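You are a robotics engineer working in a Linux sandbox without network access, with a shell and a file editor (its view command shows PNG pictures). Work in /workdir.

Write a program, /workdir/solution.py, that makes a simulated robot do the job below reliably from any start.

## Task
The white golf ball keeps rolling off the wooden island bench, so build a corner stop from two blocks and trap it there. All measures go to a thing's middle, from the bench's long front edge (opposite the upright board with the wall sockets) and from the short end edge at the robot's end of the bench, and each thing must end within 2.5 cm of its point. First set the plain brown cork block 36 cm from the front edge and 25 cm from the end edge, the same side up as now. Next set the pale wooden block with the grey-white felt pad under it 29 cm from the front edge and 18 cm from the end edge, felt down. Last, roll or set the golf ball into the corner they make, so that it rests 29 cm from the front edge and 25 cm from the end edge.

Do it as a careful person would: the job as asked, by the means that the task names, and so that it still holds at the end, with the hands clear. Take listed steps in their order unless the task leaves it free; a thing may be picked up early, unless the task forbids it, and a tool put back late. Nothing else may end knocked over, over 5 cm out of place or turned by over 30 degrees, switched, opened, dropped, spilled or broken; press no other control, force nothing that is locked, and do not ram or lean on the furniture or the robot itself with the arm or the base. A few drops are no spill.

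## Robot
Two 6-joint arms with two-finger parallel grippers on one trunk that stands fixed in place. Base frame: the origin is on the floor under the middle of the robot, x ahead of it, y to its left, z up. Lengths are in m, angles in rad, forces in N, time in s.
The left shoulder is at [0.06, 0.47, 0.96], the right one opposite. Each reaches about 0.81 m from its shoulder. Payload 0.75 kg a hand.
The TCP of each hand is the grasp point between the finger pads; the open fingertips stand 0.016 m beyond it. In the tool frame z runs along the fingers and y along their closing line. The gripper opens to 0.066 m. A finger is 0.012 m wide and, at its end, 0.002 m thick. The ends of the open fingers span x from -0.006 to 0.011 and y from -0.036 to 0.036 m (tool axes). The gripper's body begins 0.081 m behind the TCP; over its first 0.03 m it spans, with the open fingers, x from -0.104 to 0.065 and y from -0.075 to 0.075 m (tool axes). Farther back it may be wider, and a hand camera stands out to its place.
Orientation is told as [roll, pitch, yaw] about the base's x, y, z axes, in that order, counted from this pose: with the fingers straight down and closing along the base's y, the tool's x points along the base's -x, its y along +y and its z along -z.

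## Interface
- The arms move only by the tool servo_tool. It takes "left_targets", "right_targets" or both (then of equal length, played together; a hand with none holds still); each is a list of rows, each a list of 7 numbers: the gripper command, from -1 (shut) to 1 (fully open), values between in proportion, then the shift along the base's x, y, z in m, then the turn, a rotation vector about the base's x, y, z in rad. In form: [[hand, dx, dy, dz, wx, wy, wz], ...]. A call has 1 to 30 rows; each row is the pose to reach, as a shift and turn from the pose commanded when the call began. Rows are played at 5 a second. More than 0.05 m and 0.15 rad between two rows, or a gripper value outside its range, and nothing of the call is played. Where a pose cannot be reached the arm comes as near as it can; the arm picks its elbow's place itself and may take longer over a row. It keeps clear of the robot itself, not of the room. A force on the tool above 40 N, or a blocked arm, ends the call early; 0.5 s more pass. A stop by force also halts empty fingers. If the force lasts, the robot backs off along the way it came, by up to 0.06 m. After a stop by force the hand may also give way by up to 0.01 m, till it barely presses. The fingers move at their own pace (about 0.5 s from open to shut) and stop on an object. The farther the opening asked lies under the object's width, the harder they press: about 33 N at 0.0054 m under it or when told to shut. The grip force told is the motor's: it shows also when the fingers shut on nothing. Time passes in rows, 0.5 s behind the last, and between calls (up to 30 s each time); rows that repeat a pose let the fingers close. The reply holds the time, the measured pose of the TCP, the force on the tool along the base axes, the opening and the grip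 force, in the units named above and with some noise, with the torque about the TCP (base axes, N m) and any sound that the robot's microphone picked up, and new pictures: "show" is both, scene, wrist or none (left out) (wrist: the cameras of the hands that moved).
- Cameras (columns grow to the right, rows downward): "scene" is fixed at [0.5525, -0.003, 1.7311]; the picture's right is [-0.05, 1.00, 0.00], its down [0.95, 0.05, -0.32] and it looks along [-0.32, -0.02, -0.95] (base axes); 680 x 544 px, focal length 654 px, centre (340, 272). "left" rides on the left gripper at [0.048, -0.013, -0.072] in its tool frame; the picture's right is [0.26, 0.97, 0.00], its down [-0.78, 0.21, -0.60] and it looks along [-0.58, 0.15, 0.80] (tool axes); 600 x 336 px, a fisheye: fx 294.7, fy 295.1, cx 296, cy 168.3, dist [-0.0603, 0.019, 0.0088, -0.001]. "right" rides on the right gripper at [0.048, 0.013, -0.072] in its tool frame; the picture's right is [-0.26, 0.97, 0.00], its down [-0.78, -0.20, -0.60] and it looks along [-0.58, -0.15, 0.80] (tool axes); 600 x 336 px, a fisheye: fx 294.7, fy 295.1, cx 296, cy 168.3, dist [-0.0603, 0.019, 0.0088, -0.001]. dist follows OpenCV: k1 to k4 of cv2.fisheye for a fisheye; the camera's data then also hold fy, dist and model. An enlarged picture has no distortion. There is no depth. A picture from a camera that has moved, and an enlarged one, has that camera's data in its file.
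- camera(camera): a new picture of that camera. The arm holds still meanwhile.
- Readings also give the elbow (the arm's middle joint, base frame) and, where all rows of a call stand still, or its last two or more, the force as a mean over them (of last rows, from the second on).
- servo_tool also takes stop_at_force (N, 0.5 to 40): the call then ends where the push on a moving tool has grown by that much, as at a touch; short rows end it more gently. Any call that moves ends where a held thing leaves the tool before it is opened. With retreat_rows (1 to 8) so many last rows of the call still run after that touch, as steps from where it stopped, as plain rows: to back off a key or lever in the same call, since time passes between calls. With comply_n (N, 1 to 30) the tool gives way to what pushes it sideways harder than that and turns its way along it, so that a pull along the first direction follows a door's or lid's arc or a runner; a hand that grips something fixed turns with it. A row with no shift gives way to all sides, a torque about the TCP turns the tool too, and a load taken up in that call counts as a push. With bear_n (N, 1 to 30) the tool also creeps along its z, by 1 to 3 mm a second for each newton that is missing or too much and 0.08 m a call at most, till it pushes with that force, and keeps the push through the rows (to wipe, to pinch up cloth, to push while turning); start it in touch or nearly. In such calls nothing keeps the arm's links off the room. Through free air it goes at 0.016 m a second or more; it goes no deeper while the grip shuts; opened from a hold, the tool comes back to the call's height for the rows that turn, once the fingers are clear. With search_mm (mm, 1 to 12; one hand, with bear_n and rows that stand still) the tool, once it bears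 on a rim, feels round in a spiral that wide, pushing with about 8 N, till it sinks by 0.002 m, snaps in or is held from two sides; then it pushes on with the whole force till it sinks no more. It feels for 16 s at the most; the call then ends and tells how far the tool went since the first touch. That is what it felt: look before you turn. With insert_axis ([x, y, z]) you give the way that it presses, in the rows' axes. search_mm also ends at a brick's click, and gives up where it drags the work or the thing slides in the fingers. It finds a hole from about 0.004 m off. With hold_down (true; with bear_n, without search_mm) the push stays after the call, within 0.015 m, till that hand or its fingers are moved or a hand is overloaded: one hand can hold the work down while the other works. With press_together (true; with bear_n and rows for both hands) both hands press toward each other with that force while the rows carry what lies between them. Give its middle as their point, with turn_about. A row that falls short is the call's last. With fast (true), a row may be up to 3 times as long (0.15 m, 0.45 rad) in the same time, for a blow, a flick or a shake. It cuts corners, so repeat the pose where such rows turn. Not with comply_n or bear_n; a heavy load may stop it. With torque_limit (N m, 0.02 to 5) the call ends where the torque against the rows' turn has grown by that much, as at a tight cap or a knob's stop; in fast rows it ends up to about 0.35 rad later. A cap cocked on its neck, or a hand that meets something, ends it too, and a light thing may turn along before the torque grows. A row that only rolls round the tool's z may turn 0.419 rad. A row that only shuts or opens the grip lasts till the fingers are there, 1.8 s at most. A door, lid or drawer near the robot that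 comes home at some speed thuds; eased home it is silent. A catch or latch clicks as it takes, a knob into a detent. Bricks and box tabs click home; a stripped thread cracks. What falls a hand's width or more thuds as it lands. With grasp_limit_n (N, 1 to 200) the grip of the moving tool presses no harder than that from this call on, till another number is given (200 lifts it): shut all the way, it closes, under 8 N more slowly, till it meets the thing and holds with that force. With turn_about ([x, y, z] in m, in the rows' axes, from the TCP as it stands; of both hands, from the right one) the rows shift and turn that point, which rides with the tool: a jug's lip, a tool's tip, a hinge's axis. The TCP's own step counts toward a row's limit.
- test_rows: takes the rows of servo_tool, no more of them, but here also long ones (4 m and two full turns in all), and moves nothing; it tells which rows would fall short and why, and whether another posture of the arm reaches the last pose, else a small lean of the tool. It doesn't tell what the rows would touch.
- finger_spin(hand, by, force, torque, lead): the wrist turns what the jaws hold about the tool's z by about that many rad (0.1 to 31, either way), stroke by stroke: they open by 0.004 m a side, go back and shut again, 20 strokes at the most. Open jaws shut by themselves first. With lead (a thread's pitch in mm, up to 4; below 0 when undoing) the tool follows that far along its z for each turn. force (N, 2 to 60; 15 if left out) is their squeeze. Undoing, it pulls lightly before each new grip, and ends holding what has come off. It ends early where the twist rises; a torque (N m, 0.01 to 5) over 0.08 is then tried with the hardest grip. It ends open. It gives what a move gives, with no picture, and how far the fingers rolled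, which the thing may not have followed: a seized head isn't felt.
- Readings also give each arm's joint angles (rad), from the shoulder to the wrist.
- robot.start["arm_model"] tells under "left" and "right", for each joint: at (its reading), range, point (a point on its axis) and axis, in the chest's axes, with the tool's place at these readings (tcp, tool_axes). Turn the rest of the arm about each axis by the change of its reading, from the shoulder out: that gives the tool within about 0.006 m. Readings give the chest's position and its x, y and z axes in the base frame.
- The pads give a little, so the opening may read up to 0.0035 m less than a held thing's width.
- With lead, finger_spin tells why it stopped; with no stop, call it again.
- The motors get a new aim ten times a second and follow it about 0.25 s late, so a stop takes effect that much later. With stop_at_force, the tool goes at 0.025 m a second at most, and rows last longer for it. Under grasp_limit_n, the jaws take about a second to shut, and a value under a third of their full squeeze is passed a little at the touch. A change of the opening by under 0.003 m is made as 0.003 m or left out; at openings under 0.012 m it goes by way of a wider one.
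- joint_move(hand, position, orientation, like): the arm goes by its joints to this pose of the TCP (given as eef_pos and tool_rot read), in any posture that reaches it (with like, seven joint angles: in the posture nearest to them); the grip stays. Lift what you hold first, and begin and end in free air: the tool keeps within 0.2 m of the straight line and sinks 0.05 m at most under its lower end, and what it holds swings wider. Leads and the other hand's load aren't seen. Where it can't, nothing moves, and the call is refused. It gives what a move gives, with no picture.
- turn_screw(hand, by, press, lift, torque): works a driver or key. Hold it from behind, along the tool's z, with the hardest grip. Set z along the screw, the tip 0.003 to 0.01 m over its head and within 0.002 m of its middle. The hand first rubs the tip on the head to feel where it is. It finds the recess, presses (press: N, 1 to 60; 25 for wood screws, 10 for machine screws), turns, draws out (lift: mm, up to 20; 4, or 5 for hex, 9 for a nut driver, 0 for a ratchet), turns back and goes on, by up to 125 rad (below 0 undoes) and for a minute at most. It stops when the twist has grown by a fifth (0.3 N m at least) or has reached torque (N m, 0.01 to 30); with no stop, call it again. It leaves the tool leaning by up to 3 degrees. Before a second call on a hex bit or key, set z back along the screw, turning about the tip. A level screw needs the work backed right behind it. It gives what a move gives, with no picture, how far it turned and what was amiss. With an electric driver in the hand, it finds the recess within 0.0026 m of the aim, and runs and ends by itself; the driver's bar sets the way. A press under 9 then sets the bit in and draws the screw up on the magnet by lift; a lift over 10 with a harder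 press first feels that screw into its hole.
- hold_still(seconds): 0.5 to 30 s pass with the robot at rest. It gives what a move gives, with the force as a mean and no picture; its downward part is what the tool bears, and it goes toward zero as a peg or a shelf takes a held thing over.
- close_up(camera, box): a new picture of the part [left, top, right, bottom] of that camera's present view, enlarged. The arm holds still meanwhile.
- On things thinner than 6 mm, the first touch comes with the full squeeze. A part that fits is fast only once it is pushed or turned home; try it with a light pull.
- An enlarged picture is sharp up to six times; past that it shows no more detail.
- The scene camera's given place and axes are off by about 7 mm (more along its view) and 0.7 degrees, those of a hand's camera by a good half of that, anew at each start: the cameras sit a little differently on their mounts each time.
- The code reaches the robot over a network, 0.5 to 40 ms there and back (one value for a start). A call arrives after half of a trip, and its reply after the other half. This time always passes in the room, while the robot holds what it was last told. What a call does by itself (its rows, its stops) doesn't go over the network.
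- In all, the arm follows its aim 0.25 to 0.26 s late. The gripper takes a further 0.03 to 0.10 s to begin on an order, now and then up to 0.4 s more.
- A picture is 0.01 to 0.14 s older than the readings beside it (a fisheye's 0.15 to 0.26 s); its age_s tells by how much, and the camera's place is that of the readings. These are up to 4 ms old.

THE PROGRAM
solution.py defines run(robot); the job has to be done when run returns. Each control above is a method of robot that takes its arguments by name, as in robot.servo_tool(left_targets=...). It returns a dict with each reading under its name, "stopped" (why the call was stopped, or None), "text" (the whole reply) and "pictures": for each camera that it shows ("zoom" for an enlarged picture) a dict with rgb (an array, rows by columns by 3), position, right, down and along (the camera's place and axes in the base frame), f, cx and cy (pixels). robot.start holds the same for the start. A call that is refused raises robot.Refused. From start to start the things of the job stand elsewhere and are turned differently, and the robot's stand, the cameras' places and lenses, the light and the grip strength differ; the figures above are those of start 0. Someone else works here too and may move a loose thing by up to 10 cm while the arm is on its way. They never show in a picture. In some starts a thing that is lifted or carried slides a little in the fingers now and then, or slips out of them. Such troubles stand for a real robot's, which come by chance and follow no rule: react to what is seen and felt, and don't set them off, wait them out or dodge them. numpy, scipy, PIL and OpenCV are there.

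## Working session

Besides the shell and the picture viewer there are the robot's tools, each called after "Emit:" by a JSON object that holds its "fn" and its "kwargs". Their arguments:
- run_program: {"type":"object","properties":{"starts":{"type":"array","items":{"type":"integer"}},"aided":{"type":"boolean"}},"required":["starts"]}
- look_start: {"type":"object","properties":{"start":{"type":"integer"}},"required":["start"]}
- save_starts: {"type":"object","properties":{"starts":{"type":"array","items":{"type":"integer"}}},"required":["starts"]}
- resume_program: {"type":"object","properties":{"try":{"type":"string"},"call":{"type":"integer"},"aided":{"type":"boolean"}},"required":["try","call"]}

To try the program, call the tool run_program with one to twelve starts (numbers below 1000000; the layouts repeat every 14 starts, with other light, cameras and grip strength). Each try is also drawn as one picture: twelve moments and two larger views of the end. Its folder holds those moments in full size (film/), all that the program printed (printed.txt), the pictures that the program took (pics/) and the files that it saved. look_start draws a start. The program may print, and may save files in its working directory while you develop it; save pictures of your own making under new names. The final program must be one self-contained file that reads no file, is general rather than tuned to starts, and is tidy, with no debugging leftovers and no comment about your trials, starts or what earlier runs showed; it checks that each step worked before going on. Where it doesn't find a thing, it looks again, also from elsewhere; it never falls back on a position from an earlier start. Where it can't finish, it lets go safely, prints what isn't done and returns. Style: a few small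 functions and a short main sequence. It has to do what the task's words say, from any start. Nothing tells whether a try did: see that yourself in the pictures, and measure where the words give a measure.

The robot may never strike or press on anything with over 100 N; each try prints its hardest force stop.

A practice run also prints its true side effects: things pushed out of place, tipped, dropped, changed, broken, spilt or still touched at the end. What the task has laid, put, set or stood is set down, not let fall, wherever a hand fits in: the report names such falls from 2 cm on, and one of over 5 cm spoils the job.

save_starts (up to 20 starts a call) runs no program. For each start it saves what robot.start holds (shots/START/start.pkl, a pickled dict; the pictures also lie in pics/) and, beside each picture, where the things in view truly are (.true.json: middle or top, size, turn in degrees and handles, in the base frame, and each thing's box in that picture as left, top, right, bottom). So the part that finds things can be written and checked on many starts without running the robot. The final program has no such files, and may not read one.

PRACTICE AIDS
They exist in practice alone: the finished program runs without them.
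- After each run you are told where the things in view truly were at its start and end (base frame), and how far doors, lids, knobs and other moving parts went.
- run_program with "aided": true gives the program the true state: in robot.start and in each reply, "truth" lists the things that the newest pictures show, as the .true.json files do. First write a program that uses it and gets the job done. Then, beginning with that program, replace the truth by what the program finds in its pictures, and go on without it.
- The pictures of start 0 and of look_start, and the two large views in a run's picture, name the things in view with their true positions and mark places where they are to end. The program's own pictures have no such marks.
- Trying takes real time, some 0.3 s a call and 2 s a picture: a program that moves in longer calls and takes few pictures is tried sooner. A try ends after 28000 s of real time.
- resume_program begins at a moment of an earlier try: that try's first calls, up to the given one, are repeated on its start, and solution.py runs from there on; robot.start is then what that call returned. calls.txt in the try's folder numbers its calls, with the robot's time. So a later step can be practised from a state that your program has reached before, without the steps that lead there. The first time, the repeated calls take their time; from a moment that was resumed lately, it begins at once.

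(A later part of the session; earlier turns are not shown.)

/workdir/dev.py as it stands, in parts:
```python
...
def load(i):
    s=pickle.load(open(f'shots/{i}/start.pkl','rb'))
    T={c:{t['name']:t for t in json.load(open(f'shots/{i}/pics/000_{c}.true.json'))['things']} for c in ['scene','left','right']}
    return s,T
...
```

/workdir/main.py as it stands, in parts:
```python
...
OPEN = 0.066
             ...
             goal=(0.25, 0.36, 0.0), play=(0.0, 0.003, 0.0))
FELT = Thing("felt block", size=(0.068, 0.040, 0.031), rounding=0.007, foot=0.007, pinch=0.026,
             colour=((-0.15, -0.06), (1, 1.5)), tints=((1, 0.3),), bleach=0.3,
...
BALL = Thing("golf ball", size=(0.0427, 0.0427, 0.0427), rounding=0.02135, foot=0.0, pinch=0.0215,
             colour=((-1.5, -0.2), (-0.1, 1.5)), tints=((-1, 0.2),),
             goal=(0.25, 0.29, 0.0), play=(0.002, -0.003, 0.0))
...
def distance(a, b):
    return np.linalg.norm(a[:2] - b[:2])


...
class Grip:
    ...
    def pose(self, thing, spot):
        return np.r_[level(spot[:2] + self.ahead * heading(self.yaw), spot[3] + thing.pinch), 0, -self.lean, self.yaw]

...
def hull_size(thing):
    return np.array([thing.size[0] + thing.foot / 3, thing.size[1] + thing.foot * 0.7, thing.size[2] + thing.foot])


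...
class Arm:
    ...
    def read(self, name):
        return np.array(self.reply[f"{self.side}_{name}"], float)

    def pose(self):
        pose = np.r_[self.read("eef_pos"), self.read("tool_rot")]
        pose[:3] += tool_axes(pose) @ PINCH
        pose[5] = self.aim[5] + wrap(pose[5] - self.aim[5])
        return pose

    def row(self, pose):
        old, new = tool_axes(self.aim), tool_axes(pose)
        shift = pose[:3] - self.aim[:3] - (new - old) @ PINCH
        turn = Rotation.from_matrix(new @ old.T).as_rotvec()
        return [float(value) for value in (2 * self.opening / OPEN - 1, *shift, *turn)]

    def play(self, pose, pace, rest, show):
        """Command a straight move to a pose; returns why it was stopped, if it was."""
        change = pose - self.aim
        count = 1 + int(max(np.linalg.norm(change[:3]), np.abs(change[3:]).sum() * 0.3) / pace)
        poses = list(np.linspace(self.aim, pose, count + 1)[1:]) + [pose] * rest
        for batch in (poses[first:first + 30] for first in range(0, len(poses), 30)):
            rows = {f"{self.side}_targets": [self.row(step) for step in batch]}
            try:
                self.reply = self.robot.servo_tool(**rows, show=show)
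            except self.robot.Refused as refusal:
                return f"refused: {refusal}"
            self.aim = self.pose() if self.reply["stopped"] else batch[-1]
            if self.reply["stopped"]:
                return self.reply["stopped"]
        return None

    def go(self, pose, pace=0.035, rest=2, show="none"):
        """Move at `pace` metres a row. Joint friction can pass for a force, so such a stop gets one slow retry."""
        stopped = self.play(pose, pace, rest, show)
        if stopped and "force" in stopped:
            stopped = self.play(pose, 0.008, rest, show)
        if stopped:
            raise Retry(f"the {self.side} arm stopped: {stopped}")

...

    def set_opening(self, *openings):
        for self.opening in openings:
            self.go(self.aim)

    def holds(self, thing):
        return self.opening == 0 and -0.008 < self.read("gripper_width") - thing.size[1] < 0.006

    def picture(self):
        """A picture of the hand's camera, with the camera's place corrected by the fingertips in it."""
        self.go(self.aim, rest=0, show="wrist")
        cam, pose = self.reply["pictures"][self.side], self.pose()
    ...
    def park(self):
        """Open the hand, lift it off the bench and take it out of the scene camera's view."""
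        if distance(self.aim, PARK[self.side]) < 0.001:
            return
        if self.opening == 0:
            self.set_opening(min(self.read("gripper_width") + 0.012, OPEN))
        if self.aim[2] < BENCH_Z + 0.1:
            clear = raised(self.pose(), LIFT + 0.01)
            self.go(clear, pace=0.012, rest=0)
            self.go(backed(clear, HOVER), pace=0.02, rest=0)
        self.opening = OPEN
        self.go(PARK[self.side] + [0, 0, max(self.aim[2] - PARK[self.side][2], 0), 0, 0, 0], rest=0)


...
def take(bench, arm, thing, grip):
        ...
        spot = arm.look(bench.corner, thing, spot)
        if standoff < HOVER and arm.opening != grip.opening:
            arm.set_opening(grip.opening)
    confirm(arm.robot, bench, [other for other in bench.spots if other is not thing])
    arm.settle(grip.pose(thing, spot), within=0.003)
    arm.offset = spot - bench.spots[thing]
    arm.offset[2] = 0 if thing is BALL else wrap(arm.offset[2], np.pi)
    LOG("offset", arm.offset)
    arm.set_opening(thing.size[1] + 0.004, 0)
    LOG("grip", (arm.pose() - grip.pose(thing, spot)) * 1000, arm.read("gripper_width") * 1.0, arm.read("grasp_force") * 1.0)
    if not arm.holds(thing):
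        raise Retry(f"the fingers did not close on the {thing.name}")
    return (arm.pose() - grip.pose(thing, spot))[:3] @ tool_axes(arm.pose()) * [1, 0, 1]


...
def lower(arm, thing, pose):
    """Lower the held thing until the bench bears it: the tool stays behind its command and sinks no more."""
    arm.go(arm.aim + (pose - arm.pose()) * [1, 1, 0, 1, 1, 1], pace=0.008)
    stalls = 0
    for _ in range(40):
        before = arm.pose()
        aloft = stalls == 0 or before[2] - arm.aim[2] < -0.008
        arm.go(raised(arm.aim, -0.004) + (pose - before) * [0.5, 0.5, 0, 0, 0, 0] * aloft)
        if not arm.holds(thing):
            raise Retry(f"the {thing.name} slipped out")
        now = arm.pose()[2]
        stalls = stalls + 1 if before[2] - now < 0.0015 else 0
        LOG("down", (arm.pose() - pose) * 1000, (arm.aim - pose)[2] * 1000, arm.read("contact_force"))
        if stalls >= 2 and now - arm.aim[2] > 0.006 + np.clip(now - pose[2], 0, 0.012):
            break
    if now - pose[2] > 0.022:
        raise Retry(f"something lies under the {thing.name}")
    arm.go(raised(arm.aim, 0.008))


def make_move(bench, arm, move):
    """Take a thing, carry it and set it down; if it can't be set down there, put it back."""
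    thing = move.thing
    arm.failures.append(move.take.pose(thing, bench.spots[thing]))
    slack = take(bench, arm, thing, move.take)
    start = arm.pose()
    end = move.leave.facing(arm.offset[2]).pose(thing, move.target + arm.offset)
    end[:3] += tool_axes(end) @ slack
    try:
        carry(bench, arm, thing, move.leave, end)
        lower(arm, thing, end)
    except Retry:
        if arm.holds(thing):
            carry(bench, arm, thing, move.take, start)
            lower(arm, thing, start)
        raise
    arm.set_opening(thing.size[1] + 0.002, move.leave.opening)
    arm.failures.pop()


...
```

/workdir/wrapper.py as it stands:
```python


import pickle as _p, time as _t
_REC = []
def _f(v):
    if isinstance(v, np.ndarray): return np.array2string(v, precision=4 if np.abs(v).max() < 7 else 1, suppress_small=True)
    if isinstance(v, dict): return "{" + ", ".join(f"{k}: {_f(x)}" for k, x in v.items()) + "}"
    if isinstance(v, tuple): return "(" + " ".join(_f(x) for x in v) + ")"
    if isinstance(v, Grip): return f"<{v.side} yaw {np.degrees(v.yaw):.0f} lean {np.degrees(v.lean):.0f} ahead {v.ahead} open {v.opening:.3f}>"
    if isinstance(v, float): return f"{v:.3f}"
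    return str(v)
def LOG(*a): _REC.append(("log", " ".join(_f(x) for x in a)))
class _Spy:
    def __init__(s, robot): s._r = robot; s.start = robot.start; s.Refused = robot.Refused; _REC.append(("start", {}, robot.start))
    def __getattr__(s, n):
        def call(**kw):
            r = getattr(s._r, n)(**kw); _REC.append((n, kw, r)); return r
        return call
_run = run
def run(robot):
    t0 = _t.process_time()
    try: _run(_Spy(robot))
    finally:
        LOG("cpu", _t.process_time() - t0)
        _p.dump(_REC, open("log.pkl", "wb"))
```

Emit:
{"fn": "run_program", "kwargs": {"starts": [50,100,101,102,103,104], "aided": true}}

```text
start 50: the program ran to its end; ended at 300 s after 165 calls; force stops 0; side effects: none; picture: runs/013_start50/film.png
truly, at the start (base frame, m): waxing cork middle [0.351, -0.188, 0.897], turned -90.0 degrees; island bench top top [1.35, 0.055, 0.88], turned -90.0 degrees; felt block middle [0.3, 0.137, 0.899], turned 0.0 degrees; golf ball middle [0.342, -0.014, 0.901], turned 162.0 degrees; pack charger middle [0.4, 0.265, 0.906], turned 0.0 degrees; cell test button middle [0.565, 0.215, 0.962], slid to -0.0 (shut 0.0, open 0.005); cell tester probe middle [0.6, 0.306, 1.1], turned to 0.0 degrees (shut 0.0, open 90.0); pack charger cord middle [0.463, 0.417, 0.919]; cell tester middle [0.6, 0.248, 0.952], turned 0.0 degrees; green d cell middle [0.65, 0.055, 0.91], turned 0.0 degrees
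truly, at the end (base frame, m): waxing cork middle [0.496, 0.087, 0.897], turned 3.0 degrees; island bench top top [1.35, 0.055, 0.88], turned -90.0 degrees; felt block middle [0.433, 0.007, 0.899], turned -93.0 degrees; golf ball middle [0.502, 0.009, 0.901], turned 138.0 degrees; pack charger middle [0.4, 0.265, 0.906], turned 0.0 degrees
truly, parts that move: cell test button slides from 0 (shut) to 5 (open) mm: -0 at the start, -0 to -0 on the way, -0 at the end; cell tester probe turns from 0 (shut) to 90 (open) degrees: 0 at the start, 0 to 0 on the way, 0 at the end; batteries drawer slides from 0 (shut) to 336 (open) mm: 0 at the start, 0 to 0 on the way, 0 at the end; soldering station switch turns from 0 (shut) to 50 (open) degrees: -0 at the start, -0 to -0 on the way, -0 at the end
Looking again: the right hand finds the cork block away from where the scene camera shows it
Looking again: the left hand finds the felt block away from where the scene camera shows it
Done.

start 100: the program ran to its end; ended at 202 s after 112 calls; force stops 0; side effects: none; picture: runs/013_start100/film.png
truly, at the start (base frame, m): waxing cork middle [0.365, -0.113, 0.897], turned -90.0 degrees; island bench top top [1.35, 0.055, 0.88], turned -90.0 degrees; felt block middle [0.329, 0.06, 0.899], turned 0.0 degrees; golf ball middle [0.353, -0.033, 0.901], turned 176.0 degrees; pack charger middle [0.4, 0.265, 0.906], turned 0.0 degrees; cell test button middle [0.565, 0.215, 0.962], slid to -0.0 (shut 0.0, open 0.005); cell tester probe middle [0.6, 0.306, 1.1], turned to 0.0 degrees (shut 0.0, open 90.0); cell tester middle [0.6, 0.248, 0.952], turned 0.0 degrees; pack charger cord middle [0.463, 0.417, 0.919]; green d cell middle [0.65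, 0.055, 0.91], turned 0.0 degrees
truly, at the end (base frame, m): waxing cork middle [0.499, 0.087, 0.897], turned 0.0 degrees; island bench top top [1.35, 0.055, 0.88], turned -90.0 degrees; felt block middle [0.429, 0.019, 0.899], turned -90.0 degrees; golf ball middle [0.5, 0.016, 0.901], turned 164.0 degrees; pack charger middle [0.4, 0.265, 0.906], turned 0.0 degrees
truly, parts that move: cell test button slides from 0 (shut) to 5 (open) mm: -0 at the start, -0 to -0 on the way, -0 at the end; cell tester probe turns from 0 (shut) to 90 (open) degrees: 0 at the start, 0 to 0 on the way, 0 at the end; soldering station switch turns from 0 (shut) to 50 (open) degrees: -0 at the start, -0 to -0 on the way, -0 at the end
Done.

start 101: the program ran to its end; ended at 290 s after 162 calls; force stops 0; side effects: none; picture: runs/013_start101/film.png
truly, at the start (base frame, m): waxing cork middle [0.391, -0.232, 0.897], turned -90.0 degrees; island bench top top [1.35, 0.055, 0.88], turned -90.0 degrees; felt block middle [0.347, 0.129, 0.899], turned 0.0 degrees; golf ball middle [0.294, -0.091, 0.901], turned 40.0 degrees; pack charger middle [0.4, 0.265, 0.906], turned 0.0 degrees; cell test button middle [0.565, 0.215, 0.962], slid to -0.0 (shut 0.0, open 0.005); cell tester probe middle [0.6, 0.306, 1.1], turned to 0.0 degrees (shut 0.0, open 90.0); cell tester middle [0.6, 0.248, 0.952], turned 0.0 degrees; pack charger cord middle [0.463, 0.417, 0.919]; green d cell middle [0.65, 0.055, 0.91], turned 0.0 degrees; pack charger plug middle [0.49, 0.485, 1.01], turned 0.0 degrees
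truly, at the end (base frame, m): waxing cork middle [0.5, 0.084, 0.897], turned 0.0 degrees; island bench top top [1.35, 0.055, 0.88], turned -90.0 degrees; felt block middle [0.426, 0.014, 0.899], turned -90.0 degrees; golf ball middle [0.505, 0.006, 0.901], turned 30.0 degrees; pack charger middle [0.4, 0.265, 0.906], turned 0.0 degrees
truly, parts that move: cell test button slides from 0 (shut) to 5 (open) mm: -0 at the start, -0 to -0 on the way, -0 at the end; cell tester probe turns from 0 (shut) to 90 (open) degrees: 0 at the start, 0 to 0 on the way, 0 at the end; batteries drawer slides from 0 (shut) to 336 (open) mm: 0 at the start, 0 to 0 on the way, 0 at the end; soldering station switch turns from 0 (shut) to 50 (open) degrees: -0 at the start, -0 to -0 on the way, -0 at the end
Looking again: the left arm stopped: stopped in row 3 (left hand): the held thing left the tool; the commanded pose is now the measured one
Done.

start 102: the program ran to its end; ended at 339 s after 200 calls; force stops 0; side effects: none; picture: runs/013_start102/film.png
truly, at the start (base frame, m): waxing cork middle [0.333, -0.239, 0.897], turned -90.0 degrees; island bench top top [1.35, 0.055, 0.88], turned -90.0 degrees; felt block middle [0.303, 0.099, 0.899], turned 0.0 degrees; golf ball middle [0.294, 0.034, 0.901], turned -122.0 degrees; pack charger middle [0.4, 0.265, 0.906], turned 0.0 degrees; cell test button middle [0.565, 0.215, 0.962], slid to -0.0 (shut 0.0, open 0.005); cell tester probe middle [0.6, 0.306, 1.1], turned to 0.0 degrees (shut 0.0, open 90.0); cell tester middle [0.6, 0.248, 0.952], turned 0.0 degrees; pack charger cord middle [0.463, 0.417, 0.919]; green d cell middle [0.65, 0.055, 0.91], turned 0.0 degrees
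truly, at the end (base frame, m): waxing cork middle [0.493, 0.079, 0.897], turned -1.0 degrees; island bench top top [1.35, 0.055, 0.88], turned -90.0 degrees; felt block middle [0.431, 0.008, 0.899], turned -90.0 degrees; golf ball middle [0.502, 0.005, 0.901], turned -149.0 degrees; pack charger middle [0.4, 0.265, 0.906], turned 0.0 degrees
truly, parts that move: cell test button slides from 0 (shut) to 5 (open) mm: -0 at the start, -0 to -0 on the way, -0 at the end; cell tester probe turns from 0 (shut) to 90 (open) degrees: 0 at the start, 0 to 0 on the way, 0 at the end; batteries drawer slides from 0 (shut) to 336 (open) mm: 0 at the start, 0 to 0 on the way, 0 at the end; soldering station switch turns from 0 (shut) to 50 (open) degrees: -0 at the start, -0 to -0 on the way, -0 at the end
Looking again: the cork block is not where it was
Done.

start 103: the program ran to its end; ended at 248 s after 142 calls; force stops 0; side effects: none; picture: runs/013_start103/film.png
truly, at the start (base frame, m): waxing cork middle [0.381, -0.18, 0.897], turned -90.0 degrees; island bench top top [1.35, 0.055, 0.88], turned -90.0 degrees; felt block middle [0.357, 0.068, 0.899], turned 0.0 degrees; golf ball middle [0.275, -0.033, 0.901], turned -138.0 degrees; pack charger middle [0.4, 0.265, 0.906], turned 0.0 degrees; cell test button middle [0.565, 0.215, 0.962], slid to -0.0 (shut 0.0, open 0.005); cell tester probe middle [0.6, 0.306, 1.1], turned to 0.0 degrees (shut 0.0, open 90.0); pack charger cord middle [0.463, 0.417, 0.919]; cell tester middle [0.6, 0.248, 0.952], turned 0.0 degrees; pack charger plug middle [0.49, 0.485, 1.01], turned 0.0 degrees; green d cell middle [0.65, 0.055, 0.91], turned 0.0 degrees
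truly, at the end (base frame, m): waxing cork middle [0.498, 0.081, 0.897], turned 0.0 degrees; island bench top top [1.35, 0.055, 0.88], turned -90.0 degrees; felt block middle [0.423, 0.008, 0.899], turned -90.0 degrees; golf ball middle [0.499, 0.01, 0.901], turned -153.0 degrees; pack charger middle [0.4, 0.265, 0.906], turned 0.0 degrees
truly, parts that move: cell test button slides from 0 (shut) to 5 (open) mm: -0 at the start, -0 to -0 on the way, -0 at the end; cell tester probe turns from 0 (shut) to 90 (open) degrees: 0 at the start, 0 to 0 on the way, 0 at the end; soldering station switch turns from 0 (shut) to 50 (open) degrees: -0 at the start, -0 to -0 on the way, -0 at the end
Done.

start 104: the program ran to its end; ended at 308 s after 168 calls; force stops 0; side effects: none; picture: runs/013_start104/film.png
truly, at the start (base frame, m): waxing cork middle [0.378, -0.145, 0.897], turned -90.0 degrees; island bench top top [1.35, 0.055, 0.88], turned -90.0 degrees; felt block middle [0.359, 0.08, 0.899], turned 0.0 degrees; golf ball middle [0.31, -0.09, 0.901], turned -171.0 degrees; pack charger middle [0.4, 0.265, 0.906], turned 0.0 degrees; cell test button middle [0.565, 0.215, 0.962], slid to -0.0 (shut 0.0, open 0.005); cell tester probe middle [0.6, 0.306, 1.1], turned to 0.0 degrees (shut 0.0, open 90.0); pack charger cord middle [0.463, 0.417, 0.919]; cell tester middle [0.6, 0.248, 0.952], turned 0.0 degrees; green d cell middle [0.65, 0.055, 0.91], turned 0.0 degrees
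truly, at the end (base frame, m): waxing cork middle [0.499, 0.085, 0.897], turned 1.0 degrees; island bench top top [1.35, 0.055, 0.88], turned -90.0 degrees; felt block middle [0.429, 0.013, 0.899], turned -90.0 degrees; golf ball middle [0.5, 0.011, 0.901], turned 176.0 degrees; pack charger middle [0.4, 0.265, 0.906], turned 0.0 degrees
truly, parts that move: cell test button slides from 0 (shut) to 5 (open) mm: -0 at the start, -0 to -0 on the way, -0 at the end; cell tester probe turns from 0 (shut) to 90 (open) degrees: 0 at the start, 0 to 0 on the way, 0 at the end; soldering station switch turns from 0 (shut) to 50 (open) degrees: -0 at the start, -0 to -0 on the way, -0 at the end
Looking again: the cork block is not where it was
Looking again: something lies under the cork block
Done.
```

```bash
cd /workdir; python3 score.py 'runs/013*'; cat show.py trace.py
```

```text
runs/013_start100 112 calls |  
  3 C l -90/30>-0/30 off(12,-8,-5) grip(-0,0,-1) w0.044 | c(-1,0) 
  37 F l -0/15>-90/15 off(16,-2,-2) [53 F moved 0,3,0] grip(-0,0,-0) w0.039 | c(-0,0) f(-0,3) 
  77 B r 29/0>20/30 off(11,-4,-2) grip(0,-1,-1) w0.040 | c(-0,0) f(0,3) g(-0,-1)
runs/013_start101 162 calls |  
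  3 C r 90/0>90/0 off(-8,6,-2) grip(-0,-0,-1) w0.044 |  
  38 C l -89/20>-0/20 off(-10,7,-3) grip(-0,-2,-1) w0.044 | c(2,1) 
  76 F l -0/30>-90/30 off(-6,14,-6) [88 STOP stopped in row 3 (left hand): the held thing left ] [88 F moved 2,3,0] [89 F moved 0,2,27] [90 F moved -72,-4,76] [91 F moved 0,0,-103] | c(2,1) 
  92 F l -0/15>-90/15 off(-10,11,-6) grip(1,1,0) w0.039 | c(2,1) f(-3,1) 
  127 B r 28/0>18/35 off(-10,13,-6) grip(-1,-1,-1) w0.040 | c(2,0) f(-3,1) g(6,-8)
runs/013_start102 200 calls |  
  3 C r 89/0>90/0 [9 C moved 65,24,0] [10 share 0.00] |  
  14 C r 91/0>90/0 off(7,-6,-3) grip(1,1,-2) w0.044 |  
  49 C l -91/10>-0/10 off(11,-11,-8) [62 C moved 4,-1,-1] grip(1,-2,-0) w0.044 | c(9,8) 
  83 C l 2/20>-0/20 off(3,-15,0) grip(1,-1,1) w0.044 | c(0,4) 
  122 F l -1/15>-90/15 off(16,-15,-3) grip(-0,1,-2) w0.039 | c(0,4) f(6,1) 
  160 B r 38/10>10/30 off(12,-12,-4) grip(-0,-1,1) w0.041 | c(0,4) f(6,1) g(8,-3)
runs/013_start103 142 calls |  
  3 C r 90/0>135/0 off(0,-0,-1) grip(-1,1,-2) w0.044 |  
  38 C l -45/25>-0/25 off(0,-8,-2) grip(-1,-2,1) w0.044 | c(3,3) 
  73 F l -1/20>-90/20 off(1,-10,-4) grip(-0,0,-2) w0.039 | c(3,3) f(-3,-2) 
  106 B r 36/0>19/30 off(3,-4,-4) grip(-1,-1,-3) w0.039 | c(3,3) f(-3,-2) g(4,-0)
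runs/013_start104 168 calls |  
  3 C r 88/0>135/0 [10 C moved -76,-29,0] [12 share 0.00] |  
  16 C l -81/35>-0/35 off(-4,-1,-4) grip(-0,2,-1) w0.044 |  
  58 C l -85/35>-0/35 off(-5,-1,-4) grip(1,-0,0) w0.044 | c(4,2) 
  93 F l 0/15>-90/15 off(0,1,-1) grip(0,1,0) w0.039 | c(4,2) f(2,0) 
  128 B r 28/0>18/35 off(-0,-4,-3) grip(2,0,-2) w0.039 | c(4,2) f(1,-1) g(2,-3)
runs/013_start50 165 calls |  
  3 C r 89/0>135/0 |  
  9 C r 88/10>135/10 off(-6,32,-3) grip(-2,0,-2) w0.044 |  
  46 C l -44/35>-0/35 off(-11,18,1) grip(1,0,-1) w0.045 | c(-1,6) 
  82 F l 0/15>-90/15 | c(-1,6) 
  88 F l 0/25>-90/25 off(2,16,3) grip(-1,1,-1) w0.039 | c(-1,6) f(5,-4) 
  130 B r 37/0>17/30 off(-5,30,-1) [142 B moved 2,-2,0] grip(0,-1,-1) w0.040 | c(-1,6) f(6,-4) g(2,-2)
import pickle,sys,numpy as np
SH={'waxing cork':'C','felt block':'F','golf ball':'B'}
L=pickle.load(open(sys.argv[1]+'/log.pkl','rb')); flt=sys.argv[2].split(',') if len(sys.argv)>2 else None
last={};n=0;t=0
for e in L:
    if e[0]=='log':
        if not flt or e[1].split()[0] in flt: print(n,e[1].replace('  ',' '))
        continue
    if e[0]!='start': n+=1
    r=e[2]
    if r.get('stopped'): print(n,'STOP',r['stopped'])
    if 'sound' in r['text']: print(n,[l for l in r['text'].split('\n') if 'sound' in l])
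    for th in r.get('truth') or []:
        if th['name'] in SH:
            v=(*th['centre'],th['yaw'] if th['name']!='golf ball' else 0,th.get('tilt') if th['name']!='golf ball' else 0)
            if last.get(th['name'])!=v: print(n,'   TRUE',SH[th['name']],v); last[th['name']]=v
import pickle,sys,numpy as np
import main as M
from scipy.spatial.transform import Rotation as R
np.set_printoptions(precision=1,suppress=True,linewidth=200,floatmode='fixed')
L=pickle.load(open(sys.argv[1]+'/log.pkl','rb')); a,b=int(sys.argv[2]),int(sys.argv[3]); n=0; aim={}; prev={}
def meas(r,s): return np.array(r[s+'_eef_pos']),M.tool_axes(np.r_[0,0,0,r[s+'_tool_rot']])
for e in L:
    if e[0]=='log': continue
    if e[0]=='start':
        for s in('left','right'): aim[s]=meas(e[2],s); prev[s]=aim[s]
        continue
    n+=1
    for s in('left','right'):
        rows=e[1].get(s+'_targets')
        if rows:
            r=np.array(rows[-1]); aim[s]=(aim[s][0]+r[1:4],R.from_rotvec(r[4:]).as_matrix()@aim[s][1]); m=meas(e[2],s)
            if e[2]['stopped']: aim[s]=m
            if a<=n<=b: print(n,s[0],len(rows),'cmd',r[1:4]*1e3,'moved',(m[0]-prev[s][0])*1e3,'lag',(m[0]-aim[s][0])*1e3,np.degrees(R.from_matrix(m[1]@aim[s][1].T).as_rotvec()),'z%.0f'%((m[0][2]-.88)*1e3),'F',np.array(e[2][s+'_contact_force']).round().astype(int),'w%.0f'%(e[2][s+'_gripper_width']*1e3))
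            prev[s]=m
```

```bash
cd /workdir; python3 show.py runs/013_start101 move,offset,grip,fit | awk '$1>=76 && $1<=95'; python3 trace.py runs/013_start101 84 92; python3 - <<'E'
import pickle
L=[e for e in pickle.load(open('runs/013_start101/log.pkl','rb')) if e[0]!='log']
for n in range(86,92):
    print(n,L[n][0],[round(r[0],2) for r in L[n][1].get('left_targets',[])], L[n][2].get('left_gripper_width'),L[n][2].get('left_grasp_force'))
print(L[88][2]['text'][:900])
E
```

```text
76 fit cork block [ 0.5122 0.0798 -0.0087 0.0036] 0.989
76 fit felt block [ 0.3586 0.1263 -0.0033 0.0013] 0.989
76 fit golf ball [ 0.3052 -0.0942 0.0256 0.0002] 1.000
76 move felt block [0.436 0.0103 1.5668 0.  ] <left yaw -0 lean 30 ahead -0.012 open 0.066> <left yaw -90 lean 30 ahead -0.012 open 0.054>
79 fit felt block [ 0.3494 0.1421 0.0469 -0.0078] 1.000
81 fit felt block [ 0.3499 0.1422 0.0459 -0.0076] 1.000
83 fit felt block [ 0.3508 0.141  0.0525 -0.0063] 1.000
85 fit felt block [ 0.3528 0.1404 0.0383 -0.0063] 0.956
86 fit cork block [ 0.5123 0.0798 -0.0111 0.0035] 1.000
86 fit golf ball [ 0.3052 -0.0942 0.0129 0.0003] 1.000
87 offset [-0.0056 0.0139 0.0415 -0.0063]
88 STOP stopped in row 3 (left hand): the held thing left the tool; the commanded pose is now the measured one
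88    TRUE F (0.349, 0.132, 0.899, -1.0, 0)
89    TRUE F (0.349, 0.134, 0.926, -1.0, 1)
90    TRUE F (0.277, 0.13, 1.002, 0.0, 1)
91    TRUE F (0.277, 0.13, 0.899, 0.0, 0)
92 fit cork block [ 0.5123 0.0798 -0.0083 0.0032] 1.000
92 fit felt block [ 0.2884 0.1275 -0.0008 0.0006] 1.000
92 fit golf ball [ 0.3053 -0.0942 0.0134 0.0005] 1.000
92 move felt block [0.436 0.0103 1.5668 0.  ] <left yaw -0 lean 15 ahead 0 open 0.066> <left yaw -90 lean 15 ahead 0 open 0.054>
95 fit felt block [ 0.2751 0.1395 0.0374 -0.0059] 1.000
84 l 5 cmd [ 23.5  -2.0 -20.3] moved [ 22.6  -0.4 -22.8] lag [-2.2  3.3  5.0] [-0.2 -0.2 -0.0] z44 F [-3  2  5] w66
85 l 1 cmd [0.0 0.0 0.0] moved [ 0.0  0.0 -0.1] lag [-2.2  3.3  4.9] [-0.2 -0.2 -0.0] z44 F [-3  2  4] w66
87 l 5 cmd [ 25.7  -1.0 -18.8] moved [ 24.3   1.4 -21.2] lag [-3.6  5.7  2.5] [ 0.2  0.0 -0.2] z23 F [-8 10  1] w66
88 l 3 cmd [0.0 0.0 0.0] moved [ 2.2 -1.6  0.1] lag [0.0 0.0 0.0] [0.0 0.0 0.0] z23 F [1 3 0] w44
89 l 4 cmd [ 0.0  0.0 40.0] moved [-0.9  1.6 26.4] lag [ -0.9   1.6 -13.6] [ 1.5  0.7 -0.0] z50 F [  0   1 -10] w44
90 l 6 cmd [-75.9  -3.1  71.6] moved [-72.1  -4.7  75.6] lag [ 2.9 -0.0 -9.6] [ 1.8  0.2 -0.2] z125 F [ 1  0 -9] w44
91 l 19 cmd [-225.8   79.5   70.1] moved [-225.2   77.1   82.4] lag [ 3.5 -2.4  2.7] [0.1 0.9 1.0] z208 F [ 2  7 -9] w66
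86 camera [] None None
87 servo_tool [1.0, 1.0, 1.0, 1.0, 1.0] 0.0658 0.0
88 servo_tool [0.33, 0.33, 0.33] 0.0438 31.3
89 servo_tool [0.33, 0.33, 0.33, 0.33] 0.0438 31.2
90 servo_tool [0.33, 0.33, 0.33, 0.33, 0.33, 0.33] 0.0438 31.5
91 servo_tool [1.0, 1.0, 1.0, 1.0, 1.0, 1.0, 1.0, 1.0, 1.0, 1.0, 1.0, 1.0, 1.0, 1.0, 1.0, 1.0, 1.0, 1.0, 1.0] 0.0658 0.1
time: 157.4
left_eef_pos: [0.3417, 0.1406, 0.9033]
left_tool_rot: [-0.005, -0.523, 0.047]
left_contact_force: [0.6, 2.7, -0.5]
left_mean force: [-4.33, 5.66, 2.18]
left_torque: [-0.3, 0.08, -0.12]
left_gripper_width: 0.0438
left_grasp_force: 31.3
left_joint angles: [1.07, 0.232, 0.0, 1.908, -0.632, 0.857, 1.503]
left_elbow: [0.1211, 0.3577, 1.2379]
right_eef_pos: [0.0412, -0.2188, 1.0891]
right_tool_rot: [0.019, 0.005, 1.573]
right_contact_force: [0.7, 0.9, 0.3]
right_mean force: [-0.05, 0.87, -0.06]
right_torque: [-0.01, 0.0, 0.03]
right_gripper_width: 0.066
right_grasp_force: 0.1
right_joint angles: [1.632, -0.347, 0.0, 1.829, 0.019, 1.663, 0.059]
right_elbow: [0.0629, -0.516, 1.262]
left joints allow a turn about the tool's z of: [4.538, -1.571]
chest position: [0.0, -0.0001, 0.9599]
chest axes: [[1.0, 0.0, 0.0], [0.0, 1.0, 0.0], [0.0, 0.0, 1.0]]
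stopped in row 3 (left hand): the held
```

```bash
cd /workdir; python3 show.py runs/013_start104 move,offset,grip,down,route | awk '$1>=16 && $1<=58' | cut -c1-170; python3 trace.py runs/013_start104 30 46
```

```text
16 route 0.017 0.586 0.495 [ 0.3858 -0.1319 -0.6109 -0.9435 0.4379 -0.0292 -0.6109 -0.4722]
16 move cork block [ 0.5021 0.0835 -0.001  0.  ] <left yaw -81 lean 35 ahead -0.012 open 0.066> <left yaw -0 lean 35 ahead -0.012 open 0.059>
27 offset [-0.0043 -0.0013 0.0009 -0.0041]
29    TRUE C (0.303, -0.174, 0.898, -82.0, 0)
29 grip [-0.4324 2.4558 -1.4979 1.   -0.1348 -3.2079] 0.044 33.500
29 route 0.016 0.586 0.562 [ 0.3906 -0.1315 -0.611 -0.9634 0.432 -0.0497 -0.6109 -0.5817]
30    TRUE C (0.3, -0.17, 0.907, -83.0, 2)
31    TRUE C (0.394, -0.136, 0.901, -58.0, 5)
32    TRUE C (0.435, -0.059, 0.897, -36.0, 0)
33    TRUE C (0.489, 0.078, 0.898, -3.0, 1)
34    TRUE C (0.494, 0.088, 0.898, -1.0, 1)
35    TRUE C (0.494, 0.088, 0.898, 0.0, 1)
35 down [ 1.  2.5 25.3 2. -2.1 11.1] 26.000 [ 2.5 -5.5 4.4]
36    TRUE C (0.495, 0.088, 0.898, 0.0, 1)
36 down [ 1.6 2.7 25.1 -2. -7.1 12.1] 22.000 [ 5.2 -9.1 8.7]
37    TRUE C (0.496, 0.088, 0.897, 0.0, 0)
37 down [ 2.4  2.5 24.9 -5. -12.1 16.1] 18.000 [ 5.6 -9.1 10.8]
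38    TRUE C (0.496, 0.088, 0.897, -1.0, 0)
38 down [ 2.8  2.5 24.7 -10. -19.1 18.1] 14.000 [ 5.6 -9.2 13.6]
39    TRUE C (0.497, 0.088, 0.897, -1.0, 0)
39 down [ 3.5  2.5 24.5 -16. -26.1 18.1] 10.000 [ 4.5 -8.8 16.2]
40 down [ 3.9  2.4 24.4 -16. -30.1 16.1] 6.000 [ 2.4 -7.7 17. ]
40 route 0.016 0.584 0.559 [ 0.4345 -0.048 -0.631 -0.571  0.3919 -0.1307 -0.621 -0.958 ]
42    TRUE C (0.443, -0.047, 0.901, -35.0, 1)
43    TRUE C (0.398, -0.134, 0.901, -57.0, 1)
44    TRUE C (0.303, -0.168, 0.899, -84.0, 0)
45    TRUE C (0.3, -0.172, 0.901, -84.0, 0)
46    TRUE C (0.301, -0.173, 0.898, -84.0, 0)
46 down [ -1.5 -0.2 21.2 -10.  3.  0. ] 26.000 [-7. 17.2 0.9]
47    TRUE C (0.301, -0.175, 0.898, -84.0, 1)
47 down [-0.9 -1.6 21.1 -8. -4.  0. ] 22.000 [-5.3 11.7 3.2]
48    TRUE C (0.302, -0.176, 0.898, -84.0, 1)
48 down [-0.7 -2.8 21.4 -8. -9.  0. ] 18.000 [-3.6 6.3 5.6]
49    TRUE C (0.302, -0.177, 0.898, -84.0, 0)
49 down [ -0.  -4.1 20.8 -8. -17.  2. ] 14.000 [ 1.8 -3.6 8.6]
50    TRUE C (0.303, -0.178, 0.897, -84.0, 0)
50 down [ -0.  -5.4 20.3 -6. -29.  2. ] 10.000 [ 8.3 -16.5 14.4]
51 down [ -0.  -5.6 20.2 -6. -37.  1. ] 6.000 [ 7.4 -16.2 15. ]
52    TRUE C (0.303, -0.179, 0.897, -84.0, 0)
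52 down [ 0.4 -6.1 20.3 -6. -40.  2. ] 2.000 [ 5.5 -12.4 15.9]
53    TRUE C (0.303, -0.178, 0.897, -84.0, 0)
54    TRUE C (0.303, -0.179, 0.897, -84.0, 0)
58 route 0.019 0.589 0.538 [ 0.373 -0.1363 -0.6109 -0.9904 0.4144 -0.052 -0.6109 -0.5957]
58 move cork block [ 0.5021 0.0835 -0.001  0.  ] <left yaw -85 lean 35 ahead -0.012 open 0.066> <left yaw -0 lean 35 ahead -0.012 open 0.059>
30 l 5 cmd [-0.1  6.6 26.2] moved [-2.4  4.3 10.2] lag [ -2.4   4.3 -19.8] [ 1.7  1.3 -0.9] z34 F [-5 12 -5] w44
31 l 15 cmd [91.2 31.8  0.0] moved [90.7 29.4 16.2] lag [-2.9  1.9 -3.6] [ 0.3  0.8 -1.0] z51 F [-14  26  -3] w44
32 l 12 cmd [41.2 81.8  0.0] moved [37.7 74.8 -3.1] lag [-6.4 -5.1 -6.7] [-0.5  0.7 -1.4] z47 F [  9 -21   6] w44
33 l 17 cmd [ 51.3 131.6   0.0] moved [ 53.0 130.0   1.7] lag [-4.7 -6.7 -5.0] [-0.3  0.2 -1.5] z49 F [  9 -14   2] w44
34 l 4 cmd [ 4.7  6.7 -0.0] moved [5.7 8.9 0.3] lag [-3.7 -4.5 -4.7] [-0.2  0.1 -1.0] z49 F [ 1 -4  1] w44
35 l 3 cmd [-0.5 -1.1 -4.0] moved [0.0 0.3 0.0] lag [-3.2 -3.1 -0.7] [-0.2  0.1 -0.8] z49 F [ 2 -6  4] w44
36 l 3 cmd [ 0.0  0.0 -4.0] moved [ 0.6  0.2 -0.2] lag [-2.6 -2.9  3.1] [-0.4 -0.2 -0.9] z49 F [ 5 -9  9] w44
37 l 3 cmd [ 0.0  0.0 -4.0] moved [ 0.7 -0.2 -0.2] lag [-1.9 -3.1  6.9] [-0.6 -0.5 -0.8] z49 F [ 6 -9 11] w44
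38 l 3 cmd [ 0.0  0.0 -4.0] moved [ 0.4  0.0 -0.2] lag [-1.5 -3.1 10.7] [-0.8 -0.9 -0.8] z49 F [ 6 -9 14] w44
39 l 3 cmd [ 0.0  0.0 -4.0] moved [ 0.6  0.1 -0.2] lag [-0.9 -3.0 14.5] [-1.0 -1.3 -1.1] z49 F [ 4 -9 16] w44
40 l 3 cmd [ 0.0  0.0 -4.0] moved [ 0.4 -0.1 -0.1] lag [-0.5 -3.1 18.4] [-1.0 -1.5 -1.2] z49 F [ 2 -8 17] w44
41 l 5 cmd [-0.5 -3.1 24.0] moved [-0.2  0.3  0.2] lag [-0.2  0.3 -5.4] [ 0.1  0.0 -0.6] z49 F [ 12 -12   2] w44
42 l 18 cmd [ -52.5 -132.4    0.0] moved [ -53.1 -127.9    2.3] lag [-0.8  4.8 -3.1] [ 0.0  0.7 -0.3] z51 F [-10  19  -1] w44
43 l 13 cmd [-42.5 -82.6   0.0] moved [-43.0 -83.2  -1.1] lag [-1.3  4.2 -4.2] [ 0.2  0.9 -0.5] z50 F [-14  26  -4] w44
44 l 15 cmd [-92.4 -32.7   0.0] moved [-90.4 -32.4  -3.9] lag [ 0.7  4.5 -8.1] [ 0.5  0.9 -0.3] z46 F [-4 12 -1] w44
45 l 4 cmd [-0.7 -4.5 -0.0] moved [-2.9 -3.5  2.6] lag [-1.5  5.5 -5.5] [ 0.7  1.4 -0.8] z49 F [-8 23 -1] w44
46 l 3 cmd [ 1.1 -0.5 -4.0] moved [ 0.8 -1.2 -3.3] lag [-1.8  4.8 -4.8] [ 0.6  1.4 -0.6] z45 F [-7 17  1] w44
```

```bash
cd /workdir; python3 - <<'E'
import pickle,glob
for d in sorted(glob.glob('runs/01[1-3]*')):
    L=pickle.load(open(d+'/log.pkl','rb')); out=[]
    for i,e in enumerate(L):
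        if e[0]=='log' and e[1].startswith('offset'):
            a,b=L[i+1],L[i+2]; s='left' if 'left_targets' in a[1] else 'right'
            out.append('%.1f:%.1f/%.0f>%.1f/%.0f'%((a[1][s+'_targets'][0][0]+1)*33,a[2][s+'_gripper_width']*1e3,a[2][s+'_grasp_force'],b[2][s+'_gripper_width']*1e3,b[2][s+'_grasp_force']))
    print(d[5:],' '.join(out))
L=[e for e in pickle.load(open('runs/013_start101/log.pkl','rb')) if e[0]!='log']
print(L[88][2]['text'][850:])
print([t for t in L[88][2]['truth'] if t['name']=='felt block'])
E
ls runs/013_start101 runs/013_start101/film; sed -n 84,93p runs/013_start101/calls.txt | cut -c1-200
```

```text
011_start10 49.0:49.0/0>43.8/33 44.0:43.8/0>38.9/33 46.7:47.0/0>40.0/33
011_start11 49.0:49.0/0>43.9/33 44.0:43.7/0>38.9/33 46.7:47.0/0>39.8/33
011_start12 49.0:49.0/0>44.1/34 49.0:49.0/0>44.1/33 44.0:44.9/3>43.8/32 46.7:46.9/0>40.0/33
011_start13 49.0:49.0/0>43.7/32 49.0:49.0/0>44.1/32 44.0:44.1/0>38.8/32 46.7:46.9/0>40.6/32 46.7:46.9/0>40.3/32
011_start21 49.0:49.0/0>44.1/20 44.0:43.9/0>39.2/21 46.7:47.0/0>40.0/21
011_start53 49.0:49.0/1>43.8/33 49.0:49.0/0>43.8/33 44.0:43.8/0>39.0/33 46.7:46.7/0>40.0/33
012_start16 49.0:49.1/0>43.7/33 44.0:43.7/0>39.0/33 46.7:47.2/0>39.0/33
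012_start27 49.0:49.0/0>44.0/24 49.0:49.0/0>44.0/24 44.0:44.0/0>39.1/24 46.7:47.1/0>40.9/24
012_start28 49.0:49.0/0>43.9/32 44.0:43.9/0>39.2/32 46.7:47.0/0>39.6/32
012_start46 49.0:48.9/0>44.0/21 49.0:48.9/0>44.0/21 44.0:44.0/0>39.2/21 46.7:47.0/0>40.8/20
012_start50 49.0:49.0/0>43.9/33 49.0:49.0/0>43.9/33 49.0:49.0/0>45.1/33
012_start57 49.0:49.0/0>44.2/21 44.0:44.0/0>39.2/20 46.7:46.5/0>40.1/21
013_start100 49.0:49.0/0>43.7/33 44.0:43.9/0>38.9/33 46.7:47.0/0>39.6/33
013_start101 49.0:49.0/0>44.3/33 49.0:49.0/0>44.1/33 44.0:43.8/31>43.8/31 44.0:43.9/1>38.9/33 46.7:47.1/0>40.3/33
013_start102 49.0:49.0/0>44.1/24 49.0:49.0/0>44.1/24 49.0:49.0/0>44.1/24 44.0:44.1/0>39.1/24 46.7:46.9/0>40.7/23
013_start103 49.0:49.0/0>44.0/26 49.0:49.0/0>44.0/26 44.0:44.0/0>39.2/26 46.7:47.0/0>38.9/26
013_start104 49.0:49.0/0>44.0/34 49.0:48.6/0>43.9/33 44.0:43.9/0>38.9/33 46.7:46.9/0>39.4/33
013_start50 49.0:49.0/0>43.9/33 49.0:49.0/0>45.1/34 44.0:43.9/0>39.3/33 46.7:46.7/0>39.8/33
 0.0, 1.0]]
stopped in row 3 (left hand): the held thing left the tool; the commanded pose is now the measured one
[{'name': 'felt block', 'centre': [0.349, 0.132, 0.899], 'size': [0.07, 0.045, 0.038], 'yaw': -1.0, 'tilt': 0, 'foot_top_z': [0.88, 0.918]}]
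runs/013_start101:
calls.txt
film
film.png
log.pkl
pics
printed.txt
solution.py

runs/013_start101/film:
00_0s.png
01_25s.png
02_45s.png
03_68s.png
04_88s.png
05_109s.png
06_133s.png
07_160s.png
08_183s.png
09_225s.png
10_268s.png
11_290s.png
84 151.5 s servo_tool
85 152.2 s servo_tool
86 152.3 s camera
87 155.6 s servo_tool
88 157.4 s servo_tool
89 158.8 s servo_tool
90 160.5 s servo_tool
91 164.8 s servo_tool
92 164.9 s camera
93 173.7 s servo_tool
```

```bash
cd /workdir; python3 - <<'E'
s=open('main.py').read()
def rep(a,b,n=1):
    global s
    assert s.count(a)==n,(a,s.count(a))
    s=s.replace(a,b)
rep("foot=0.007, pinch=0.026","foot=0.007, pinch=0.028")
rep("""    def set_opening(self, *openings):
        for self.opening in openings:
            self.go(self.aim)

""","""    def set_opening(self, *openings):
        for self.opening in np.minimum(openings, OPEN):
            self.play(self.aim)

    def release(self, opening):
        \"\"\"Ease the grip first, so that the thing stays put, then open to at least this width.\"\"\"
        width = self.read("gripper_width")
        self.set_opening(width + 0.0035, max(opening, width + 0.008))

""")
rep("def play(self, pose, pace, rest, show):",'def play(self, pose, pace=0.035, rest=2, show="none"):')
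rep("""        if self.opening == 0:
            self.set_opening(min(self.read("gripper_width") + 0.012, OPEN))
""","""        if self.opening == 0 or self.read("grasp_force") > 3:
            self.release(self.read("gripper_width") + 0.012)
""")
rep("arm.set_opening(thing.size[1] + 0.004, 0)","arm.set_opening(hull_size(thing)[1] + 0.004, 0)")
rep("    arm.set_opening(thing.size[1] + 0.002, move.leave.opening)\n","    arm.release(move.leave.opening)\n")
rep("""    if now - pose[2] > 0.022:
""","""    if now - pose[2] > 0.03:    # more than it can have slid in the fingers
""")
open('main.py','w').write(s)
E
grep -n "def play" -A24 main.py; grep -n "def park" -A16 main.py
```

```text
581:    def play(self, pose, pace=0.035, rest=2, show="none"):
582-        """Command a straight move to a pose; returns why it was stopped, if it was."""
583-        change = pose - self.aim
584-        count = 1 + int(max(np.linalg.norm(change[:3]), np.abs(change[3:]).sum() * 0.3) / pace)
585-        poses = list(np.linspace(self.aim, pose, count + 1)[1:]) + [pose] * rest
586-        for batch in (poses[first:first + 30] for first in range(0, len(poses), 30)):
587-            rows = {f"{self.side}_targets": [self.row(step) for step in batch]}
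588-            try:
589-                self.reply = self.robot.servo_tool(**rows, show=show)
590-            except self.robot.Refused as refusal:
591-                return f"refused: {refusal}"
592-            self.aim = self.pose() if self.reply["stopped"] else batch[-1]
593-            if self.reply["stopped"]:
594-                return self.reply["stopped"]
595-        return None
596-
597-    def go(self, pose, pace=0.035, rest=2, show="none"):
598-        """Move at `pace` metres a row. Joint friction can pass for a force, so such a stop gets one slow retry."""
599-        stopped = self.play(pose, pace, rest, show)
600-        if stopped and "force" in stopped:
601-            stopped = self.play(pose, 0.008, rest, show)
602-        if stopped:
603-            raise Retry(f"the {self.side} arm stopped: {stopped}")
604-
605-    def settle(self, pose, within, pace=0.02):
649:    def park(self):
650-        """Open the hand, lift it off the bench and take it out of the scene camera's view."""
651-        if distance(self.aim, PARK[self.side]) < 0.001:
652-            return
653-        if self.opening == 0 or self.read("grasp_force") > 3:
654-            self.release(self.read("gripper_width") + 0.012)
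655-        if self.aim[2] < BENCH_Z + 0.1:
656-            clear = raised(self.pose(), LIFT + 0.01)
657-            self.go(clear, pace=0.012, rest=0)
658-            self.go(backed(clear, HOVER), pace=0.02, rest=0)
659-        self.opening = OPEN
660-        self.go(PARK[self.side] + [0, 0, max(self.aim[2] - PARK[self.side][2], 0), 0, 0, 0], rest=0)
661-
662-
663-def scene_view(robot):
664-    return View(robot.camera(camera="scene")["pictures"]["scene"])
665-
```

```bash
cd /workdir; cat > exp.py <<'E'

_play = Arm.play
_state = {"n": 0}
def _slip_play(self, pose, pace=0.035, rest=2, show="none"):
    if pace == 0.012 and self.opening == 0 and 0.036 < self.read("gripper_width") < 0.043 and _state.get("ball") and distance(pose, self.aim) > 0.04 and _state["n"] < 1:
        _state["n"] += 1
        count = 1 + int(np.linalg.norm((pose - self.aim)[:3]) / pace)
        poses = list(np.linspace(self.aim, pose, count + 1)[1:])[:30]
        rows = [self.row(p) for p in poses]
        for r in rows[max(1, len(rows) - 4):]: r[0] = 0.6
        self.reply = self.robot.servo_tool(**{f"{self.side}_targets": rows}, show="none")
        self.aim = poses[-1]; self.opening = 0.053
        for _ in range(8): self.robot.hold_still(seconds=1)
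        return "test slip"
    return _play(self, pose, pace, rest, show)
Arm.play = _slip_play
_mm = make_move
def make_move(bench, arm, move):
    _state["ball"] = move.thing is BALL
    return _mm(bench, arm, move)
E
cat main.py exp.py wrapper.py > solution.py && python3 -c "import solution"
```

```text
(no output)
```

Emit:
{"fn": "run_program", "kwargs": {"starts": [105,106,107], "aided": true}}

```text
start 105: the program ran to its end; ended at 256 s after 144 calls; force stops 0; side effects: none; picture: runs/014_start105/film.png
truly, at the start (base frame, m): waxing cork middle [0.331, -0.025, 0.897], turned -90.0 degrees; island bench top top [1.35, 0.055, 0.88], turned -90.0 degrees; felt block middle [0.283, 0.209, 0.899], turned 0.0 degrees; golf ball middle [0.303, -0.142, 0.901], turned -68.0 degrees; pack charger middle [0.4, 0.265, 0.906], turned 0.0 degrees; cell test button middle [0.565, 0.215, 0.962], slid to -0.0 (shut 0.0, open 0.005); cell tester probe middle [0.6, 0.306, 1.1], turned to 0.0 degrees (shut 0.0, open 90.0); pack charger cord middle [0.463, 0.417, 0.919]; cell tester middle [0.6, 0.248, 0.952], turned 0.0 degrees; pack charger plug middle [0.49, 0.485, 1.01], turned 0.0 degrees; green d cell middle [0.65, 0.055, 0.91], turned 0.0 degrees
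truly, at the end (base frame, m): waxing cork middle [0.498, 0.087, 0.897], turned 2.0 degrees; island bench top top [1.35, 0.055, 0.88], turned -90.0 degrees; felt block middle [0.425, 0.016, 0.899], turned -92.0 degrees; golf ball middle [0.498, 0.013, 0.901], turned -74.0 degrees; pack charger middle [0.4, 0.265, 0.906], turned 0.0 degrees
truly, parts that move: cell test button slides from 0 (shut) to 5 (open) mm: -0 at the start, -0 to -0 on the way, -0 at the end; cell tester probe turns from 0 (shut) to 90 (open) degrees: 0 at the start, 0 to 0 on the way, 0 at the end
Looking again: the cork block is not where it was
Looking again: the right arm stopped: test slip
Done.

start 106: the program ran to its end; ended at 317 s after 178 calls; force stops 0; side effects: none; picture: runs/014_start106/film.png
truly, at the start (base frame, m): waxing cork middle [0.351, -0.188, 0.897], turned -90.0 degrees; island bench top top [1.35, 0.055, 0.88], turned -90.0 degrees; felt block middle [0.3, 0.137, 0.899], turned 0.0 degrees; golf ball middle [0.342, -0.014, 0.901], turned 162.0 degrees; pack charger middle [0.4, 0.265, 0.906], turned 0.0 degrees; cell test button middle [0.565, 0.215, 0.962], slid to -0.0 (shut 0.0, open 0.005); cell tester probe middle [0.6, 0.306, 1.1], turned to 0.0 degrees (shut 0.0, open 90.0); cell tester middle [0.6, 0.248, 0.952], turned 0.0 degrees; pack charger cord middle [0.463, 0.417, 0.919]; green d cell middle [0.65, 0.055, 0.91], turned 0.0 degrees
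truly, at the end (base frame, m): waxing cork middle [0.498, 0.084, 0.897], turned 2.0 degrees; island bench top top [1.35, 0.055, 0.88], turned -90.0 degrees; felt block middle [0.428, 0.004, 0.899], turned -91.0 degrees; golf ball middle [0.501, 0.006, 0.901], turned -121.0 degrees; pack charger middle [0.4, 0.265, 0.906], turned 0.0 degrees
truly, parts that move: cell test button slides from 0 (shut) to 5 (open) mm: -0 at the start, -0 to -0 on the way, -0 at the end; cell tester probe turns from 0 (shut) to 90 (open) degrees: 0 at the start, 0 to 0 on the way, 0 at the end; soldering station switch turns from 0 (shut) to 50 (open) degrees: -0 at the start, -0 to -0 on the way, -0 at the end
Looking again: the left hand finds the cork block away from where the scene camera shows it
Looking again: the right arm stopped: test slip
Done.

start 107: the program ran to its end; ended at 312 s after 181 calls; force stops 0; side effects: none; picture: runs/014_start107/film.png
truly, at the start (base frame, m): waxing cork middle [0.39, -0.104, 0.897], turned -90.0 degrees; island bench top top [1.35, 0.055, 0.88], turned -90.0 degrees; felt block middle [0.356, -0.026, 0.899], turned 0.0 degrees; golf ball middle [0.278, -0.072, 0.901], turned -60.0 degrees; pack charger middle [0.4, 0.265, 0.906], turned 0.0 degrees; cell test button middle [0.565, 0.215, 0.962], slid to -0.0 (shut 0.0, open 0.005); cell tester probe middle [0.6, 0.306, 1.1], turned to 0.0 degrees (shut 0.0, open 90.0); cell tester middle [0.6, 0.248, 0.952], turned 0.0 degrees; pack charger cord middle [0.463, 0.417, 0.919]; green d cell middle [0.65, 0.055, 0.91], turned 0.0 degrees
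truly, at the end (base frame, m): waxing cork middle [0.505, 0.096, 0.897], turned 0.0 degrees; island bench top top [1.35, 0.055, 0.88], turned -90.0 degrees; felt block middle [0.435, 0.024, 0.899], turned -88.0 degrees; golf ball middle [0.498, 0.01, 0.901], turned -2.0 degrees; pack charger middle [0.4, 0.265, 0.906], turned 0.0 degrees
truly, parts that move: cell test button slides from 0 (shut) to 5 (open) mm: -0 at the start, -0 to -0 on the way, -0 at the end; cell tester probe turns from 0 (shut) to 90 (open) degrees: 0 at the start, 0 to 0 on the way, 0 at the end; soldering station switch turns from 0 (shut) to 50 (open) degrees: -0 at the start, -0 to -0 on the way, -0 at the end
Looking again: the right arm stopped: test slip
Done.
```

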